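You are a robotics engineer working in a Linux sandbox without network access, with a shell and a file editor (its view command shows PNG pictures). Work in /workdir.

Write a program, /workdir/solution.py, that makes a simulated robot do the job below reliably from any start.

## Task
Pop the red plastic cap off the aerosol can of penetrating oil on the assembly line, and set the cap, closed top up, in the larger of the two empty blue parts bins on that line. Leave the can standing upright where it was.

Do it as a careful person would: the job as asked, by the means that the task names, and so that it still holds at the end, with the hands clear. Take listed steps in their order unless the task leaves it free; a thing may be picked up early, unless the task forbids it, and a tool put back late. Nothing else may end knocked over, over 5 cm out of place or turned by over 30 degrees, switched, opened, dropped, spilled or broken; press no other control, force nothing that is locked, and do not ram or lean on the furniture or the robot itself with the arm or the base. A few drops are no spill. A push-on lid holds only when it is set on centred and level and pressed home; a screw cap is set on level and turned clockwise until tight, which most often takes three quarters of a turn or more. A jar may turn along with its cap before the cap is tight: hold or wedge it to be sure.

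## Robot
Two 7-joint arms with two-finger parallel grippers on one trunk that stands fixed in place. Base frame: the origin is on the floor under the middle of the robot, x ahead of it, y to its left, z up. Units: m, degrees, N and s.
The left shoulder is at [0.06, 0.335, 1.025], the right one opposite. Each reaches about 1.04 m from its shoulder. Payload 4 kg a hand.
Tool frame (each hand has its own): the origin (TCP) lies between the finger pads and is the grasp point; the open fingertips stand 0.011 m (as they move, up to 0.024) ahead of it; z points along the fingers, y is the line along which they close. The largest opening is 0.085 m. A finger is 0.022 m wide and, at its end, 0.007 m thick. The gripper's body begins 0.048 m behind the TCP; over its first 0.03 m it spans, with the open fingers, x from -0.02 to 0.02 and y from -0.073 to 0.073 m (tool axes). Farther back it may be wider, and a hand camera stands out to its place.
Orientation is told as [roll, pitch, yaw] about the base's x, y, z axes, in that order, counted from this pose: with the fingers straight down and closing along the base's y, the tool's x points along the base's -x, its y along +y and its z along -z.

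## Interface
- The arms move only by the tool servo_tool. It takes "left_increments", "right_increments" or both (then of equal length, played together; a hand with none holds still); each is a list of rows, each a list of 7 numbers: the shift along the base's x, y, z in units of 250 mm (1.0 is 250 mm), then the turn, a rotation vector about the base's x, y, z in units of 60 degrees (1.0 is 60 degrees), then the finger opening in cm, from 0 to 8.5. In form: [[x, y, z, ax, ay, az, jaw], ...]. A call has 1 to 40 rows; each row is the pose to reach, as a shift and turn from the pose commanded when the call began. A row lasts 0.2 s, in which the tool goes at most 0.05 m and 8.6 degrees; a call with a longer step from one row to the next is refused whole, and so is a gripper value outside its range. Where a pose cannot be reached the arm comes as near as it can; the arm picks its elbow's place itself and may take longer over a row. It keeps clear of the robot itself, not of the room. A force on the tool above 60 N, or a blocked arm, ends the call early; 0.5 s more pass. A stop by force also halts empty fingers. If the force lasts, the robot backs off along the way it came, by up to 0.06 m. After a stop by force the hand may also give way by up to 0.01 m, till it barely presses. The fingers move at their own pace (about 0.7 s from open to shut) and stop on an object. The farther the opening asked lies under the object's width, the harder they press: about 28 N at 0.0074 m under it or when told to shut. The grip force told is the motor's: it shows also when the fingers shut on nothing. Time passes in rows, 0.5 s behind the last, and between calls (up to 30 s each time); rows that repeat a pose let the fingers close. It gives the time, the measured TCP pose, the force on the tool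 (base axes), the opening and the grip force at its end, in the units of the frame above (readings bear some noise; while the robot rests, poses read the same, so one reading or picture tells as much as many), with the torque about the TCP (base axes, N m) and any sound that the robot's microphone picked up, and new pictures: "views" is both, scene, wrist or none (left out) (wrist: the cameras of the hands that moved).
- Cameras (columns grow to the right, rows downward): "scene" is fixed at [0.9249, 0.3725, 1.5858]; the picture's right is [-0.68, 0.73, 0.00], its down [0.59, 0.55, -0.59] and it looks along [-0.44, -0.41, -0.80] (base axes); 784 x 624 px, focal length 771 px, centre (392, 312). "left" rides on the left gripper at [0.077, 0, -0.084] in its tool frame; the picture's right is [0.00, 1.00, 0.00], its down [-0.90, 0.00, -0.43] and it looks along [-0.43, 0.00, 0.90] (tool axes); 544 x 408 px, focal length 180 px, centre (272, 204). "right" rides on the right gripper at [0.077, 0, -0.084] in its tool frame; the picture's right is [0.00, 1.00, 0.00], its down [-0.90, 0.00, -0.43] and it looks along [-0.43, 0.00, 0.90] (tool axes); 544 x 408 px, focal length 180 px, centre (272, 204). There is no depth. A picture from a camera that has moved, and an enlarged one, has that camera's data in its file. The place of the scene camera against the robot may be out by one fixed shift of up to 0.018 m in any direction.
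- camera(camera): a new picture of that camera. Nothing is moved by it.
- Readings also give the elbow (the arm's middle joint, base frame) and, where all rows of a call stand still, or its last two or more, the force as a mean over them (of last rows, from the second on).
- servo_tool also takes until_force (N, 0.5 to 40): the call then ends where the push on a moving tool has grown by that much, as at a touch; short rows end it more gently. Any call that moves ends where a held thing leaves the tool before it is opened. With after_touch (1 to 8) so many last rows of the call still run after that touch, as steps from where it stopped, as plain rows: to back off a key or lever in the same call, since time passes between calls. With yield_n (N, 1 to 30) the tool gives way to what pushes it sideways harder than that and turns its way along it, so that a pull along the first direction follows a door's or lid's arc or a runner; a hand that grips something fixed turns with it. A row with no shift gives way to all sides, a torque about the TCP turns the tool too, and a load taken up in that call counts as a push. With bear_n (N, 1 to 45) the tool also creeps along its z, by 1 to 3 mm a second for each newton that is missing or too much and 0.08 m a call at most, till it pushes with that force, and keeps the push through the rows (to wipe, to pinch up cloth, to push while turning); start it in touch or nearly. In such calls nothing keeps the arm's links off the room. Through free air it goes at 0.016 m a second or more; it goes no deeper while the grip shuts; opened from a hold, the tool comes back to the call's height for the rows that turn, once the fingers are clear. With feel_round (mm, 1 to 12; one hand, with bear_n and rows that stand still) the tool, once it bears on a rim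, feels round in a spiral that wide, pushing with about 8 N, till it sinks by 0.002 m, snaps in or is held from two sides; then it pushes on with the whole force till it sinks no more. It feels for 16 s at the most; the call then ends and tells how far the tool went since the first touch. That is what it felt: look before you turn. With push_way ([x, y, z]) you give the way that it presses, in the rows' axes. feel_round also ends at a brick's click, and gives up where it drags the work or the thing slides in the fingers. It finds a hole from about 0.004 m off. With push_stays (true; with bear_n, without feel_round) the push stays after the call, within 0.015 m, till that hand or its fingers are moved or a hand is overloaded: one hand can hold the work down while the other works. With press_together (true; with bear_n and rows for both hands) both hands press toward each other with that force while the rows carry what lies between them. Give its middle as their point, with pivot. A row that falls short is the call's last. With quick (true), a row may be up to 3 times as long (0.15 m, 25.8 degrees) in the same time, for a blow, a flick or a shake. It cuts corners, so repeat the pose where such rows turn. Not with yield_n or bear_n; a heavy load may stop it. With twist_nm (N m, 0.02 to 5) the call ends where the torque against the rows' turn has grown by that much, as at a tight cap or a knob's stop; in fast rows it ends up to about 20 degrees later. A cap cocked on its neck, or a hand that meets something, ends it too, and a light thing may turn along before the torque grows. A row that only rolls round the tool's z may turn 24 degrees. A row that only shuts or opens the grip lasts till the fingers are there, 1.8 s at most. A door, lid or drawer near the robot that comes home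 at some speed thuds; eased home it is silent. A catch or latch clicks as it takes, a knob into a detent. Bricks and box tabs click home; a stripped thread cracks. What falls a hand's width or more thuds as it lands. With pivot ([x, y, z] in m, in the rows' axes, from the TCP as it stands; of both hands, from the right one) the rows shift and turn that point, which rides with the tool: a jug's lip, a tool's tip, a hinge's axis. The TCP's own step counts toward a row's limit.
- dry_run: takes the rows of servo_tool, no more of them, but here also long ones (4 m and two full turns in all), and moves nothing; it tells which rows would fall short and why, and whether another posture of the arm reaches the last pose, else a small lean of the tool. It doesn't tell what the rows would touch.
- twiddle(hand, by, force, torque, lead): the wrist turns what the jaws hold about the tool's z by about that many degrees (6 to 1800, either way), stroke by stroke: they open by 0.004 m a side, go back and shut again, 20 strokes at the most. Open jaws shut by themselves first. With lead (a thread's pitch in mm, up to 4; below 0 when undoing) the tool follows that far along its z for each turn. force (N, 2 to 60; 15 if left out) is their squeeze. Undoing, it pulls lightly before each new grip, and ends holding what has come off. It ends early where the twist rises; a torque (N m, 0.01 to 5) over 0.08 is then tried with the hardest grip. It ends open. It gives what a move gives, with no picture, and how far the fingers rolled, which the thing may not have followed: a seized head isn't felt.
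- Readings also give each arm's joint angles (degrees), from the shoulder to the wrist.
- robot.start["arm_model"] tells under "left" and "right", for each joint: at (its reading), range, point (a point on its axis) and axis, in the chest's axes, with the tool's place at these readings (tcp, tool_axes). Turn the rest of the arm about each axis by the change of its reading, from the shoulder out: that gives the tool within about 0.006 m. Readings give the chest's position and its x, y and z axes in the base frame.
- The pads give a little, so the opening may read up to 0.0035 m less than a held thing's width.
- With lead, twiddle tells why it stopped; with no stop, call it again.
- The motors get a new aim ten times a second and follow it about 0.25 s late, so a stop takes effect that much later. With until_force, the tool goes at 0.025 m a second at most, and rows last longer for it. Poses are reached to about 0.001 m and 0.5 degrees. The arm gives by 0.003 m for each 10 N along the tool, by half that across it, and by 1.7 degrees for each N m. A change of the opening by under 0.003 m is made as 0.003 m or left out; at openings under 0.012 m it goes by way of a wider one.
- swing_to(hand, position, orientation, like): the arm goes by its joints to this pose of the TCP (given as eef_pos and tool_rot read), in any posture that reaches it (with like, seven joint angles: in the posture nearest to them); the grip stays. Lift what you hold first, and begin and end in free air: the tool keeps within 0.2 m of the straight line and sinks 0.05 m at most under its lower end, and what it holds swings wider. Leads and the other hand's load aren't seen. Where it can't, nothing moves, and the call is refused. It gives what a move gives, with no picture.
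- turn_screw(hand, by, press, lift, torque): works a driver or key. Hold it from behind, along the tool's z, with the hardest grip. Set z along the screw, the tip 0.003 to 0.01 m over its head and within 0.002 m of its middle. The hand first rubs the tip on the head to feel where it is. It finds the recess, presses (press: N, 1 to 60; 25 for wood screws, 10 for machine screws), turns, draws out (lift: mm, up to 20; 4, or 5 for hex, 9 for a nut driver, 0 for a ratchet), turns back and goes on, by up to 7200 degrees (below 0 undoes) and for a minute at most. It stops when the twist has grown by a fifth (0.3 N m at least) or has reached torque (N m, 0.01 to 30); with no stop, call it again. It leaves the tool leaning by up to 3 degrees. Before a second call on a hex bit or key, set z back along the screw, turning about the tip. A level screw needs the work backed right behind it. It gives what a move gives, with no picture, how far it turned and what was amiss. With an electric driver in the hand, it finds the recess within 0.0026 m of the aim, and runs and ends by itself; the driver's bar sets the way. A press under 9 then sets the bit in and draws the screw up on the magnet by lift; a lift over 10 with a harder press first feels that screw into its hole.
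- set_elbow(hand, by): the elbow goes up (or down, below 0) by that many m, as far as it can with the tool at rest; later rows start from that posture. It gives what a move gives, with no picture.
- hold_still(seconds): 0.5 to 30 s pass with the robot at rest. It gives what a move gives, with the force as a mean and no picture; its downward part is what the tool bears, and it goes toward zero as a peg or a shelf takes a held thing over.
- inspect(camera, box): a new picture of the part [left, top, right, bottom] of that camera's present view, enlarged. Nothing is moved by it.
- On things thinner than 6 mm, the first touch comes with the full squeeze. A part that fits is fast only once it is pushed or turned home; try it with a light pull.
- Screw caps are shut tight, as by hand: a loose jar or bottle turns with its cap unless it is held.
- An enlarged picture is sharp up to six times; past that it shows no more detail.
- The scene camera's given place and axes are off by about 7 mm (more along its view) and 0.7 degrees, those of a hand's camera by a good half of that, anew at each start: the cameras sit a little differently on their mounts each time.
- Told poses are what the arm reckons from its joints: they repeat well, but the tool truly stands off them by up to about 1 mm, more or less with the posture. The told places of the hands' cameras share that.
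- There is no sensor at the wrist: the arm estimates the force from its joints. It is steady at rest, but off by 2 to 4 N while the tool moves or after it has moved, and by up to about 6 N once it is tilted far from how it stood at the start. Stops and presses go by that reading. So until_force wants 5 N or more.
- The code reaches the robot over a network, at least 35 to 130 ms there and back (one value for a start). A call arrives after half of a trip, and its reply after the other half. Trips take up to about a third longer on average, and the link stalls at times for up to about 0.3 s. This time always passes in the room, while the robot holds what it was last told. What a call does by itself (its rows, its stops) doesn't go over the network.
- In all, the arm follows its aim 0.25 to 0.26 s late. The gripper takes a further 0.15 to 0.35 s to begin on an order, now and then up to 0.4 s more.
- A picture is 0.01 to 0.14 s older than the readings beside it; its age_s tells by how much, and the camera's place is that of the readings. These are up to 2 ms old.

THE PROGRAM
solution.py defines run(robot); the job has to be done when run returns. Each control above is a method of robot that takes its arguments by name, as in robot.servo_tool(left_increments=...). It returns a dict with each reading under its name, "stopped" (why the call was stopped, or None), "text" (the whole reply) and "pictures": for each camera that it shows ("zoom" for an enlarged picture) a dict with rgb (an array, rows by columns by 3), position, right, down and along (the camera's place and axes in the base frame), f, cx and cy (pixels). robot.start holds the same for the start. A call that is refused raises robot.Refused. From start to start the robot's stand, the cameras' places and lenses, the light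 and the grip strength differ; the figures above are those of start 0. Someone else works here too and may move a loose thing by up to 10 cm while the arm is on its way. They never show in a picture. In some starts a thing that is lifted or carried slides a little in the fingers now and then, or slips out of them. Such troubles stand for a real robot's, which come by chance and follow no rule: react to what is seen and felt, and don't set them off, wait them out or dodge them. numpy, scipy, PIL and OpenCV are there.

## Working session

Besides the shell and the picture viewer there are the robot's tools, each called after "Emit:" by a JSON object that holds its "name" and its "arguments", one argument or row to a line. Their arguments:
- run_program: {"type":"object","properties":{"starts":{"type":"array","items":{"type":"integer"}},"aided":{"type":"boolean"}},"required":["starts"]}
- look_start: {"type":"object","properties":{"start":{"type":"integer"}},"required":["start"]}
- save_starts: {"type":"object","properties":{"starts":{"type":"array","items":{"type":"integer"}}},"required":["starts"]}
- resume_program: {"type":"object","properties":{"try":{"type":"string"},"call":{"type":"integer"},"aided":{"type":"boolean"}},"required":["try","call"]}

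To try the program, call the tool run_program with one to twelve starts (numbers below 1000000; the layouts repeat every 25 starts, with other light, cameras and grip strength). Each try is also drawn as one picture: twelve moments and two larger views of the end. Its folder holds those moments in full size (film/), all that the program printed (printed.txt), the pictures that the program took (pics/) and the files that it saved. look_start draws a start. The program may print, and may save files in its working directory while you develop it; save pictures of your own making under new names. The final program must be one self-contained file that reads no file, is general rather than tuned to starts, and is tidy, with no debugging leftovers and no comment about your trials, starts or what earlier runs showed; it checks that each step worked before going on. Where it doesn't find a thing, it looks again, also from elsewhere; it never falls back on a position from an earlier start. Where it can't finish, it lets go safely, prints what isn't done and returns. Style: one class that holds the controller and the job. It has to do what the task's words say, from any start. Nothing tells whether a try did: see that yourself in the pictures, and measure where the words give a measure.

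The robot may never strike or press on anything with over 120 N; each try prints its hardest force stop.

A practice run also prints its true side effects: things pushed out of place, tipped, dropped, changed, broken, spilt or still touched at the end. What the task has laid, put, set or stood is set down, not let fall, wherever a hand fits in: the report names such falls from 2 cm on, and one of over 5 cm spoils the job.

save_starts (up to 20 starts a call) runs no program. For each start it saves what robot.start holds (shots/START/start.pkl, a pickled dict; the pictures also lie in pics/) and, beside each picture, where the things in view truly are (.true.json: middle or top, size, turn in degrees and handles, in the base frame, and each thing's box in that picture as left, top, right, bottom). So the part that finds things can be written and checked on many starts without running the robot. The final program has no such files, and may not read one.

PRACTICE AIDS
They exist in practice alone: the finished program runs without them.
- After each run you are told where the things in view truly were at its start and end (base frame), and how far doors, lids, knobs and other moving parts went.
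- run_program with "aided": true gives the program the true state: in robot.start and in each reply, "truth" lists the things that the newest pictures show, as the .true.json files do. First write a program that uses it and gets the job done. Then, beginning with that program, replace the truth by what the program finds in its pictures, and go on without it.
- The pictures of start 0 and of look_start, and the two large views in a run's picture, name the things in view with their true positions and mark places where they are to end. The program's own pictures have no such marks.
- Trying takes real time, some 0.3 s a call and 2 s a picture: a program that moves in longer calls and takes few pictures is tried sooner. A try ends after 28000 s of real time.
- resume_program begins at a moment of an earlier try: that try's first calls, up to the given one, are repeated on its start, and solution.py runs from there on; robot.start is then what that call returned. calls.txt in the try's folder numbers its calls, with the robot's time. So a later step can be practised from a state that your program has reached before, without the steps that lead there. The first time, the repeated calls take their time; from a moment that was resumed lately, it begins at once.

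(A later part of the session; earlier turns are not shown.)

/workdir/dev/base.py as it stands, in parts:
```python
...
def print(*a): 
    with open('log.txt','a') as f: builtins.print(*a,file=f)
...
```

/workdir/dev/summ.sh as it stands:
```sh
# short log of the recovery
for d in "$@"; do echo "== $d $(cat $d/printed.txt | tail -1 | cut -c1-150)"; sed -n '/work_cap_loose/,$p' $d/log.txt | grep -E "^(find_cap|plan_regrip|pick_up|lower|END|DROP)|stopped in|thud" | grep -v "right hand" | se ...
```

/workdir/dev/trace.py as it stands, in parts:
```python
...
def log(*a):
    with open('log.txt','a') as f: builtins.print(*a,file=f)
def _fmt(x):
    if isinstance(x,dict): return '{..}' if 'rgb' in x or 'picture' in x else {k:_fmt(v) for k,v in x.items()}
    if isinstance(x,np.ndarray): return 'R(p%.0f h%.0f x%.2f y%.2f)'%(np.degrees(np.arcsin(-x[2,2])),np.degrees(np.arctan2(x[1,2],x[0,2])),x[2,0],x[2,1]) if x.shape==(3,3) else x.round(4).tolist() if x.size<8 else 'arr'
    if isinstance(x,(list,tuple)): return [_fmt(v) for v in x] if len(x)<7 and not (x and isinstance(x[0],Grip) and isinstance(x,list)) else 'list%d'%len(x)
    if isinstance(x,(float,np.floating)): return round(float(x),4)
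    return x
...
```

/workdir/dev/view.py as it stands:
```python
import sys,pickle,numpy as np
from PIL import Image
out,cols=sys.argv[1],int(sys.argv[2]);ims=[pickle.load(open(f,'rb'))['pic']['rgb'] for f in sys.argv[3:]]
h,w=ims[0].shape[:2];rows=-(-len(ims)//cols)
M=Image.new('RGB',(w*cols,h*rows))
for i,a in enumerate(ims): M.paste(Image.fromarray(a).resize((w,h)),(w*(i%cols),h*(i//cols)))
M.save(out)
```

Emit:
{"name": "run_program", "arguments": {
  "starts": [0,1,2,3,4,5],
  "aided": true
}}

```text
start 0: the program ran to its end; ended at 153 s after 85 calls; force stops 0; side effects: none; picture: runs/023_start0/film.png
truly, at the start (base frame, m): penetrating oil can middle [0.84, 0.09, 0.861], turned 0.0 degrees
truly, at the end (base frame, m): penetrating oil can middle [0.842, 0.089, 0.861], turned -3.0 degrees; parts bin middle [0.9, 0.409, 0.817], turned 0.0 degrees; lid middle [0.893, 0.406, 0.806], turned 91.0 degrees; pump body middle [1.118, 0.321, 0.907], turned -93.0 degrees; pump body middle [1.114, 0.571, 0.907], turned -93.0 degrees; parts bin middle [0.965, -0.145, 0.81], turned 0.0 degrees; assembly line stop button middle [0.565, -0.49, 0.765], slid to 0.0 (shut 0.0, open 0.01)
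truly, parts that move: assembly line stop button slides from 0 (shut) to 10 (open) mm: 0 at the start, 0 to 0 on the way, 0 at the end
Done: the cap stands closed top up in the larger bin, and the can where it was.

start 1: the program ran to its end; ended at 222 s after 116 calls; force stops 0; side effects: none; picture: runs/023_start1/film.png
truly, at the start (base frame, m): penetrating oil can middle [0.94, 0.09, 0.861], turned 0.0 degrees
truly, at the end (base frame, m): penetrating oil can middle [0.94, 0.091, 0.861], turned 0.0 degrees; parts bin middle [1.001, 0.41, 0.817], turned 0.0 degrees; lid middle [0.996, 0.409, 0.806], turned 13.0 degrees; pump body middle [1.218, 0.321, 0.907], turned -93.0 degrees; pump body middle [1.214, 0.571, 0.907], turned -93.0 degrees; assembly line stop button middle [0.665, -0.49, 0.765], slid to 0.0 (shut 0.0, open 0.01)
truly, parts that move: assembly line stop button slides from 0 (shut) to 10 (open) mm: 0 at the start, 0 to 0 on the way, 0 at the end
Done: the cap stands closed top up in the larger bin, and the can where it was.

start 2: the program ran to its end; ended at 106 s after 59 calls; force stops 0; side effects: none; picture: runs/023_start2/film.png
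truly, at the start (base frame, m): penetrating oil can middle [0.89, 0.09, 0.861], turned 0.0 degrees; marking machine head middle [0.465, 0.699, 0.972], slid to 0.0 (shut -0.007, open 0.022)
truly, at the end (base frame, m): penetrating oil can middle [0.891, 0.089, 0.861], turned -1.0 degrees; parts bin middle [0.952, 0.409, 0.817], turned 0.0 degrees; lid middle [0.943, 0.407, 0.806], turned 16.0 degrees; pump body middle [1.168, 0.321, 0.907], turned -93.0 degrees; pump body middle [1.164, 0.571, 0.907], turned -93.0 degrees
truly, parts that move: marking machine head slides from -7 (shut) to 22 (open) mm: 0 at the start, 0 to 0 on the way, 0 at the end; assembly line stop button slides from 0 (shut) to 10 (open) mm: 0 at the start, 0 to 0 on the way, 0 at the end
Done: the cap stands closed top up in the larger bin, and the can where it was.

start 3: the program ran to its end; ended at 301 s after 156 calls; force stops 0; side effects: none; picture: runs/023_start3/film.png
truly, at the start (base frame, m): penetrating oil can middle [0.84, 0.09, 0.861], turned 0.0 degrees
truly, at the end (base frame, m): penetrating oil can middle [0.842, 0.087, 0.861], turned -4.0 degrees; parts bin middle [0.901, 0.409, 0.817], turned 0.0 degrees; lid middle [0.896, 0.406, 0.806], turned 1.0 degrees; pump body middle [1.118, 0.321, 0.907], turned -93.0 degrees; pump body middle [1.114, 0.571, 0.907], turned -93.0 degrees; parts bin middle [0.965, -0.145, 0.81], turned 0.0 degrees
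truly, parts that move: assembly line stop button slides from 0 (shut) to 10 (open) mm: 0 at the start, 0 to 0 on the way, 0 at the end
Done: the cap stands closed top up in the larger bin, and the can where it was.

start 4: the program ran to its end; ended at 196 s after 107 calls; force stops 0; side effects: none; picture: runs/023_start4/film.png
truly, at the start (base frame, m): penetrating oil can middle [0.94, 0.09, 0.861], turned 0.0 degrees
truly, at the end (base frame, m): penetrating oil can middle [0.941, 0.089, 0.861], turned 0.0 degrees; lid middle [1.082, 0.188, 0.803], turned -148.0 degrees; parts bin middle [1.0, 0.409, 0.817], turned 0.0 degrees; pump body middle [1.204, 0.071, 0.907], turned -93.0 degrees; pump body middle [1.218, 0.321, 0.907], turned -93.0 degrees; assembly line stop button middle [0.665, -0.49, 0.765], slid to 0.0 (shut 0.0, open 0.01); parts bin middle [1.065, -0.145, 0.81], turned 0.0 degrees
truly, parts that move: assembly line stop button slides from 0 (shut) to 10 (open) mm: 0 at the start, 0 to 0 on the way, 0 at the end; marking machine head slides from -7 (shut) to 22 (open) mm: 0 at the start, 0 to 0 on the way, 0 at the end
Not done: the cap is off the can but not set in the bin; the cap did not come to stand in the bin.

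start 5: the program ran to its end; ended at 182 s after 98 calls; force stops 0; side effects: none; picture: runs/023_start5/film.png
truly, at the start (base frame, m): penetrating oil can middle [0.89, 0.09, 0.861], turned 0.0 degrees
truly, at the end (base frame, m): penetrating oil can middle [0.892, 0.089, 0.861], turned -1.0 degrees; parts bin middle [0.951, 0.409, 0.817], turned 0.0 degrees; lid middle [0.944, 0.407, 0.806], turned -12.0 degrees; pump body middle [1.168, 0.321, 0.907], turned -93.0 degrees; pump body middle [1.164, 0.571, 0.907], turned -93.0 degrees
truly, parts that move: assembly line stop button slides from 0 (shut) to 10 (open) mm: 0 at the start, 0 to 0 on the way, 0 at the end
Done: the cap stands closed top up in the larger bin, and the can where it was.
```

```bash
cd /workdir && cat > dev/summ.py <<'E'
import sys,re,ast
for d in sys.argv[1:]:
    L=open(d+'/log.txt').read().split('\n');print('==',d[5:],open(d+'/printed.txt').read().strip().split('\n')[-1][:8]);lid='';on=False;line=''
    for l in L:
        m=re.search(r"\('lid', (\[[^]]*\], [-\d.]+, [-\d.]+)\)",l)
        if m: lid=m.group(1).replace(' ','')
        if l.startswith('work_cap_loose'): on=True
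        if not on: continue
        def r3(s): return re.sub(r'(\d\.\d{3})\d',r'\1',s).replace(', ',',').replace("'",'')
        if l.startswith('find_cap'): print(line);line=' found '+r3(l.split('-> ')[1].rsplit(' (',1)[0])+' true '+lid
        elif l.startswith('pick_up'):
            g=ast.literal_eval(l[8:l.index(' -> ')])[0];line+=f"\n   grip c{g[0]:.0f} {g[2][2:-1]} w{g[3]} o{g[4]} d{sum(x*x for x in g[5])**.5:.3f} "+l.split('-> ')[1][:5]
        elif l.startswith('plan_regrip') and 'None' not in l: line+=' >'+re.findall(r"R\(([^)]*)\)",l)[-1]
        elif l.startswith('lower'): line+=' low '+l.split('-> ')[1].split()[0]+' '+lid
        elif l.startswith('feel_to'):
            v=float(l.split('-> ')[1].split()[0])
            if v>0.004: line+=f' short{v:.3f}'
        elif 'left the tool' in l: line+=' SLIP'
        elif 'stopped in' in l and 'as much' not in l: line+=' STOP '+l[l.index('stopped in'):][:60]
        elif l.startswith('DROP'): line+=l[:9]
    print(line)
E
python dev/summ.py runs/023_start*
```

```text
== 023_start0 Done: th
DROP 0.74 STOP stopped in row 3 (right hand): the force on the tool changedTraceback (most recent call last):
  File "/workdir/dev/summ.py", line 12, in <module>
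    g=ast.literal_eval(l[8:l.index(' -> ')])[0];line+=f"\n   grip c{g[0]:.0f} {g[2][2:-1]} w{g[3]} o{g[4]} d{sum(x*x for x in g[5])**.5:.3f} "+l.split('-> ')[1][:5]
                                                                   ^^^^^^^^^^
ValueError: Unknown format code 'f' for object of type 'str'
```

```bash
cd /workdir && sed -i "s/if len(x)<7 and not/if len(x)<8 and not/" dev/trace.py && python - <<'E'
s=open('dev/summ.py').read()
s=s.replace("""elif l.startswith('pick_up'):
""","""elif l.startswith("pick_up ['list"): line+='\\n   grip '+l.split('-> ')[1][:5]
        elif l.startswith('pick_up'):
""").replace("'as much' not in l","'tool changed' not in l")
open('dev/summ.py','w').write(s)
E
python dev/summ.py runs/023_start*
```

```text
== 023_start0 Done: th
DROP 0.74
 found [[0.923,0.424,0.816],[-0.759,0.650,0.0]] true [0.921,0.425,0.816],90,-131.0 >p25 h-9 x0.91 y-0.00
   grip True  low 0.0008 [0.82,0.205,0.804],2,77.0
 found [[0.821,0.204,0.803],[0.0,0.0,1.0]] true [0.819,0.205,0.803],0,75.0
   grip True  low 0.0001 [0.896,0.406,0.809],6,93.0
 found [[0.895,0.406,0.806],[0.0,0.0,1.0]] true [0.893,0.406,0.806],0,91.0
== 023_start1 Done: th
DROP 0.56
 found [[1.026,0.200,0.802],[-0.0,-0.0,-1.0]] true [1.024,0.201,0.803],180,-4.0 >p50 h32 x-0.32 y-0.56 SLIP
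   grip True 
 found [[1.064,0.169,0.802],[-0.0,-0.0,-1.0]] true [0.998,0.2,0.858],180,-4.0 >p50 h32 x-0.32 y-0.56
   grip True  low -0.0027 [0.915,0.206,0.813],90,-5.0
 found [[0.919,0.206,0.812],[0.081,0.996,0.0]] true [0.918,0.206,0.813],90,-5.0 >p20 h-8 x0.94 y-0.00
   grip True  short0.015 low 0.0268 [0.895,0.208,0.803],1,0.0
 found [[0.894,0.207,0.802],[0.0,0.0,1.0]] true [0.894,0.208,0.803],0,-1.0
   grip True  low 0.0008 [0.999,0.408,0.809],5,13.0
 found [[0.997,0.409,0.805],[0.0,0.0,1.0]] true [0.996,0.409,0.806],0,13.0
== 023_start2 Done: th
DROP 0.50
 found [[0.813,0.215,0.803],[0.0,0.0,1.0]] true [0.813,0.216,0.803],0,3.0
   grip True  low 0.0021 [0.947,0.407,0.809],6,16.0
 found [[0.943,0.406,0.806],[0.0,0.0,1.0]] true [0.943,0.407,0.806],0,16.0
== 023_start3 Done: th
DROP 0.59
 found [[0.878,0.163,0.801],[-0.0,-0.0,-1.0]] true [0.876,0.162,0.803],180,-18.0 >p40 h39 x-0.38 y-0.66
   grip True  low -0.0011 [0.816,0.204,0.814],86,4.0
 found [[0.826,0.204,0.811],[-0.016,0.999,0.0]] true [0.826,0.206,0.812],90,0.0 >p20 h-10 x0.94 y-0.00
   grip True  low 0.0009 [0.82,0.205,0.805],4,-19.0
 found [[0.819,0.204,0.801],[0.0,0.0,1.0]] true [0.818,0.205,0.803],0,-20.0
   grip True  >p35 h-10 x0.82 y-0.00 low 0.0051 [0.821,0.204,0.803],0,-20.0
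 found [[0.822,0.203,0.801],[0.0,0.0,1.0]] true [0.821,0.204,0.803],0,-20.0
   grip True  >p35 h-10 x0.82 y-0.00 low 0.0044 [0.821,0.204,0.803],0,-20.0
 found [[0.822,0.202,0.801],[0.0,0.0,1.0]] true [0.821,0.204,0.803],0,-20.0
   grip True  low 0.0048 [0.901,0.408,0.812],6,-6.0
 found [[0.897,0.405,0.804],[0.0,0.0,1.0]] true [0.896,0.406,0.806],0,1.0
== 023_start4 Not done
DROP 0.40
 found [[1.086,0.184,0.804],[-0.0,-0.0,-1.0]] true [1.082,0.188,0.803],180,-148.0 >p45 h32 x-0.35 y-0.61
   grip False
 found [[1.086,0.184,0.804],[-0.0,-0.0,-1.0]] true [1.082,0.188,0.803],180,-148.0 >p45 h32 x-0.35 y-0.61
   grip False
 found [[1.086,0.184,0.804],[-0.0,-0.0,-1.0]] true [1.082,0.188,0.803],180,-148.0 >p45 h32 x-0.35 y-0.61
   grip False
 found [[1.086,0.184,0.804],[-0.0,-0.0,-1.0]] true [1.082,0.188,0.803],180,-148.0 >p45 h32 x-0.35 y-0.61
   grip False
 found [[1.086,0.184,0.804],[-0.0,-0.0,-1.0]] true [1.082,0.188,0.803],180,-148.0 >p45 h32 x-0.35 y-0.61
   grip False
 found [[1.086,0.184,0.804],[-0.0,-0.0,-1.0]] true [1.082,0.188,0.803],180,-148.0 >p45 h32 x-0.35 y-0.61
   grip False
 found [[1.086,0.184,0.804],[-0.0,-0.0,-1.0]] true [1.082,0.188,0.803],180,-148.0 >p45 h32 x-0.35 y-0.61
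   grip False
 found [[1.086,0.184,0.804],[-0.0,-0.0,-1.0]] true [1.082,0.188,0.803],180,-148.0
== 023_start5 Done: th
DROP 0.50
 found [[1.002,0.247,0.811],[0.999,-0.025,0.0]] true [1.002,0.247,0.813],90,88.0 >p25 h39 x0.69 y0.58
   grip True  low 0.0053 [0.871,0.201,0.815],84,-24.0
 found [[0.868,0.205,0.811],[0.484,0.874,0.0]] true [0.868,0.206,0.813],91,-30.0 >p20 h-9 x0.94 y-0.00
   grip True  low -0.0 [0.867,0.203,0.811],15,-38.0
 found [[0.852,0.205,0.801],[0.0,0.0,1.0]] true [0.852,0.205,0.803],0,-27.0
   grip True  low 0.0026 [0.948,0.408,0.809],6,-14.0
 found [[0.945,0.407,0.804],[0.0,0.0,1.0]] true [0.944,0.407,0.806],0,-12.0
```

```bash
cd /workdir && f(){ sed -E "s/, \('pen.*//; s/stopped in row [0-9]+ \(left hand\): //; s/the force on the tool changed by as much/TOUCH/" | cut -c1-200; }; awk '/^plan_regrip/{n++} n==1' runs/023_start4/log.txt | grep -v "^   pic" | head -12 | f; echo; awk '/^find_cap/{n++} n==3' runs/023_start3/log.txt | grep -E "plan_|track_held|track_bin" | head -8 | f; echo; awk '/^find_cap/{n++} n==3' runs/023_start1/log.txt | grep -E "play|lower" | sed -n 9,18p | f; echo;  awk '/^find_cap/{n++} n==1' runs/023_start1/log.txt | grep -E "play|lower" | sed -n 1,9p | f
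```

```text
plan_regrip ['list12'] -> ['list7', [[0.8969, 0.1897, 0.8403], 'R(p45 h32 x-0.35 y-0.61)']] (1.4s)
   play t=63.6 left 5 [1.0279, 0.1923, 1.03] R(p20 h-8 x0.94 y0.00) F [-1.2, 0.7, 2.9] w 0.0788 q7 2.9   [('lid', [1.082, 0.188, 0.803], 180, -148.0)
   play t=71.5 left 33 [1.0277, 0.1931, 0.8713] R(p20 h-8 x0.94 y-0.01) F [-0.4, 0.1, 1.1] w 0.0788 q7 3.9   [('lid', [1.082, 0.188, 0.803], 180, -148.0)
feel_to [[1.0277, 0.1929, 0.8699], 'R(p20 h-8 x0.94 y-0.00)'] -> 0.0014 (0.0s)
spot_cap ['{..}'] -> [0.0127, [1.0755, 0.191, 0.8143], [-0.9, 0.4358, 0.0]] (0.3s)
   play t=73.3 left 4 [1.0277, 0.1931, 0.8711] R(p20 h-8 x0.94 y-0.01) F [-0.5, 0.0, 1.0] w 0.0788 q7 3.9   [('lid', [1.082, 0.188, 0.803], 180, -148.0)
   play t=75.1 left 6 [0.9965, 0.1968, 0.9339] R(p20 h-8 x0.94 y-0.01) F [-0.7, -0.1, 1.0] w 0.0788 q7 3.9   [('lid', [1.082, 0.188, 0.803], 180, -148.0)
pick_up ['list7'] -> False (0.3s)
recover [[1.0862, 0.1846, 0.8043], [-0.0, -0.0, -1.0]] -> False (1.7s)
spot_cap ['{..}'] -> [0.0136, [1.0764, 0.1893, 0.8143], [-0.9357, 0.3527, 0.0]] (0.3s)
   play t=77.9 left 5 [0.9959, 0.1973, 1.0302] R(p20 h-8 x0.94 y-0.01) F [-1.2, -0.1, 0.7] w 0.0847 q7 3.6   [('lid', [1.082, 0.188, 0.803], 180, -148.0)
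   play t=79.8 left 5 [0.9392, 0.2085, 1.0312] R(p50 h-8 x0.65 y-0.00) F [0.3, 1.4, 0.6] w 0.0847 q7 0.6   [('lid', [1.082, 0.188, 0.803], 180, -148.0)

plan_grips [[0.8196, 0.2041, 0.8019], [0.0, 0.0, 1.0]] -> list300 (1.5s)
plan_bin_pose [[-0.0113, 0.0, 0.0041], [0.9397, -0.0, -0.342]] -> None (0.2s)
plan_bin_pose [[-0.0109, 0.0, 0.0051], [0.9063, -0.0, -0.4226]] -> None (0.2s)
plan_bin_pose [[-0.0104, 0.0, 0.006], [0.866, -0.0, -0.5]] -> None (0.3s)
plan_bin_pose [[-0.0098, 0.0, 0.0069], [0.8192, -0.0, -0.5736]] -> [[0.9011, 0.4083, 0.8202], 'R(p41 h5 x0.75 y-0.00)'] (0.3s)
track_held_cap ['{..}'] -> None (0.1s) [[-0.0104, -0.0004, 0.0059], [0.8192, -0.0, -0.5736]]
track_bin ['{..}'] -> 0.0017 (0.1s) [[0.8996, 0.4065, 0.5008, 0.1583, 0.2395, 0.0749], [0.9666, -0.1447, 0.2893, 0.1216, 0.1682, 0.064]]
plan_bin_pose [[-0.0104, -0.0004, 0.0059], [0.8192, -0.0, -0.5736]] -> [[0.902, 0.4063, 0.82], 'R(p41 h5 x0.75 y-0.00)'] (0.3s)

   play t=167.4 left 4 [0.9031, 0.2067, 1.0295] R(p20 h-8 x0.94 y-0.00) F [-1.0, -2.9, 2.7] w 0.0647 q7 47.3   [('lid', [0.914, 0.205, 1.028], 13, 3.0)
   play t=169.9 left 9 [0.9032, 0.2066, 0.8668] R(p20 h-8 x0.94 y-0.00) F [-0.7, -4.3, 4.5] w 0.0647 q7 52.9   [('lid', [0.914, 0.205, 0.865], 13, 3.0)
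   play t=172.5 left 10 [0.9046, 0.2063, 0.8335] R(p20 h-8 x0.94 y0.01) F [-1.4, -2.3, 5.2] w 0.0624 q7 57.3  the force on the tool changed by as muc [('lid', [0.896, 0.207, 0.803], 1, 0.0)
   play t=173.7 left 3 [0.9039, 0.2063, 0.8339] R(p20 h-9 x0.94 y0.00) F [-0.3, -1.5, 6.6] w 0.0624 q7 57.9  TOUCH [('lid', [0.895, 0.208, 0.803], 1, 0.0)
lower [[0.9036, 0.2065, 0.8071], 'R(p20 h-8 x0.94 y-0.00)'] -> 0.0268 (0.0s)
   play t=175.5 left 4 [0.9038, 0.2062, 0.8334] R(p21 h-9 x0.94 y-0.00) F [-1.1, -0.4, 4.8] w 0.0784 q7 57.8   [('lid', [0.894, 0.208, 0.803], 0, -1.0)
   play t=177.2 left 6 [0.873, 0.2105, 0.8963] R(p20 h-8 x0.94 y-0.00) F [-0.9, -2.9, 3.1] w 0.0784 q7 57.3   [('lid', [0.894, 0.208, 0.803], 0, -1.0)
   play t=179.6 left 7 [0.8733, 0.2108, 1.0294] R(p20 h-8 x0.94 y-0.00) F [0.5, -3.0, 4.4] w 0.0852 q7 52.8   [('lid', [0.894, 0.208, 0.803], 0, -1.0)
   play t=181.1 left 5 [0.834, 0.2158, 1.0288] R(p50 h-8 x0.65 y-0.00) F [-1.1, -2.0, 3.9] w 0.0852 q7 34.8   [('lid', [0.894, 0.208, 0.803], 0, -1.0)

   play t=63.8 left 5 [0.9872, 0.2002, 1.0299] R(p20 h0 x0.94 y-0.00) F [-0.9, -2.9, 2.6] w 0.0772 q7 -22.1   [('lid', [1.024, 0.201, 0.803], 180, -4.0)
   play t=71.0 left 33 [0.9875, 0.2006, 0.8677] R(p20 h0 x0.94 y-0.00) F [0.1, -2.5, 4.7] w 0.0772 q7 -24.8   [('lid', [1.024, 0.201, 0.803], 180, -4.0)
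   play t=74.3 left 12 [1.0137, 0.2019, 0.8144] R(p20 h0 x0.94 y0.00) F [-0.8, -2.2, 4.0] w 0.0772 q7 -25.3   [('lid', [1.024, 0.201, 0.803], 180, -4.0)
   play t=76.2 left 4 [1.0136, 0.2004, 0.814] R(p20 h0 x0.94 y0.00) F [-0.4, -2.3, 5.0] w 0.0657 q7 -25.4   [('lid', [1.025, 0.2, 0.803], 180, -4.0)
   play t=77.9 left 5 [0.9871, 0.2002, 0.8686] R(p20 h1 x0.94 y0.00) F [0.8, -2.7, 3.2] w 0.0657 q7 -24.2   [('lid', [0.998, 0.2, 0.858], 180, -4.0)
   play t=80.0 left 9 [0.9878, 0.2002, 0.9894] R(p20 h0 x0.94 y0.00) F [-1.0, -4.4, 5.0] w 0.0148 q7 -21.0 thud the held thing left the tool; the comman [('lid', [0.998, 0.2, 0.858], 180, -4.0)
   play t=81.7 left 2 [0.9877, 0.2004, 1.0282] R(p20 h0 x0.94 y0.00) F [1.6, -2.1, 3.2] w 0.0 q7 -19.9   [('lid', [0.998, 0.2, 0.858], 180, -4.0)
   play t=83.3 left 4 [0.9476, 0.1953, 1.0487] R(p45 h-9 x0.71 y0.00) F [-0.6, -1.2, 2.8] w 0.0 q7 0.8   [('lid', [0.998, 0.2, 0.858], 180, -4.0)
   play t=86.3 left 14 [0.9238, 0.1992, 1.0429] R(p52 h-0 x0.50 y-0.35) F [0.0, -1.3, 3.1] w 0.0 q7 24.8   [('lid', [0.998, 0.2, 0.858], 180, -4.0)
```

```bash
cd /workdir && n=$(awk '/^plan_regrip/{n++} n==1' runs/023_start4/log.txt | grep "^   pic" | head -1 | awk '{print $2}'); m=$(awk '/^find_cap/{n++} n==3' runs/023_start1/log.txt | grep "^   pic" | sed -n 2p | awk '{print $2}'); python dev/view.py /tmp/a.png 2 runs/023_start4/$(printf %03d $n)_left.pkl runs/023_start1/$(printf %03d $m)_left.pkl;  awk '/^find_cap/{n++} n==3' runs/023_start1/log.txt | grep -E "play|pick|regr" | sed -n 1,11p | cut -c1-170; awk '/^find_cap/{n++} n==3' runs/023_start3/log.txt | grep -E "plan_bin|track_held|track_bin" | sed -n 8,14p | cut -c1-200
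```

```text
plan_regrip ['list300'] -> ['list7', [[0.9036, 0.2065, 0.8071], 'R(p20 h-8 x0.94 y-0.00)']] (1.3s)
   play t=142.7 left 1 [0.8731, 0.2131, 1.0488] R(p45 h-8 x0.70 y0.00) F [1.3, -0.5, 2.8] w 0.0848 q7 29.2   [('lid', [0.918, 0.206, 0.813], 90, -5.0), ('pen', [0.94, 0.0
   play t=146.8 left 14 [0.8681, 0.2108, 1.0294] R(p60 h-32 x-0.21 y0.46) F [0.9, -1.7, 2.1] w 0.0848 q7 -80.5   [('lid', [0.918, 0.206, 0.813], 90, -5.0), ('pen', [0.94,
   play t=153.6 left 31 [0.8867, 0.2095, 0.876] R(p60 h-33 x-0.22 y0.45) F [-2.8, -0.5, 2.7] w 0.0848 q7 -68.4   [('lid', [0.918, 0.206, 0.813], 90, -5.0), ('pen', [0.94,
   play t=156.9 left 12 [0.912, 0.2077, 0.8226] R(p60 h-32 x-0.21 y0.45) F [-0.4, 0.0, 4.4] w 0.0848 q7 -73.6   [('lid', [0.918, 0.206, 0.813], 90, -5.0), ('pen', [0.94, 
   play t=158.8 left 4 [0.9119, 0.2072, 0.8229] R(p60 h-32 x-0.21 y0.45) F [0.0, -0.1, 4.1] w 0.0653 q7 -73.6   [('lid', [0.918, 0.206, 0.813], 90, -5.0), ('pen', [0.94, 
   play t=160.4 left 5 [0.8864, 0.2103, 0.8759] R(p60 h-33 x-0.21 y0.45) F [0.3, -0.1, 2.1] w 0.0653 q7 -68.4   [('lid', [0.892, 0.209, 0.866], 90, -5.0), ('pen', [0.94, 
   play t=162.5 left 8 [0.8661, 0.2115, 1.0293] R(p60 h-32 x-0.21 y0.45) F [-0.1, -0.3, 0.6] w 0.0653 q7 -81.3   [('lid', [0.871, 0.211, 1.019], 90, -5.0), ('pen', [0.94,
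pick_up ['list7'] -> True (0.3s)
   play t=165.9 left 14 [0.8856, 0.2086, 1.0491] R(p45 h-9 x0.71 y0.01) F [-1.7, -1.3, 3.2] w 0.0647 q7 28.2   [('lid', [0.895, 0.207, 1.044], 38, 5.0), ('pen', [0.94, 0.
   play t=167.4 left 4 [0.9031, 0.2067, 1.0295] R(p20 h-8 x0.94 y-0.00) F [-1.0, -2.9, 2.7] w 0.0647 q7 47.3   [('lid', [0.914, 0.205, 1.028], 13, 3.0), ('pen', [0.94, 0.
track_held_cap ['{..}'] -> None (0.1s) [[-0.011, -0.0003, 0.0059], [0.8192, -0.0, -0.5736]]
track_bin ['{..}'] -> 0.0009 (0.1s) [[0.8998, 0.4074, 0.5786, 0.1583, 0.2395, 0.0749], [0.9666, -0.1447, 0.2893, 0.1216, 0.1682, 0.064]]
plan_bin_pose [[-0.011, -0.0003, 0.0059], [0.8192, -0.0, -0.5736]] -> [[0.9026, 0.4073, 0.8204], 'R(p41 h5 x0.75 y-0.00)'] (0.3s)
track_held_cap ['{..}'] -> None (0.1s) [[-0.0078, 0.0001, 0.0008], [0.8192, -0.0, -0.5736]]
track_bin ['{..}'] -> 0.0003 (0.1s) [[0.9001, 0.4074, 0.4893, 0.1583, 0.2395, 0.0749], [0.9666, -0.1447, 0.2893, 0.1216, 0.1682, 0.064]]
plan_bin_pose [[-0.0078, 0.0001, 0.0008], [0.8192, -0.0, -0.5736]] -> None (0.3s)
track_bin ['{..}'] -> 0.001 (0.1s) [[0.8998, 0.4083, 0.3084, 0.1583, 0.2395, 0.0749], [0.9666, -0.1447, 0.2893, 0.1216, 0.1682, 0.064]]
```

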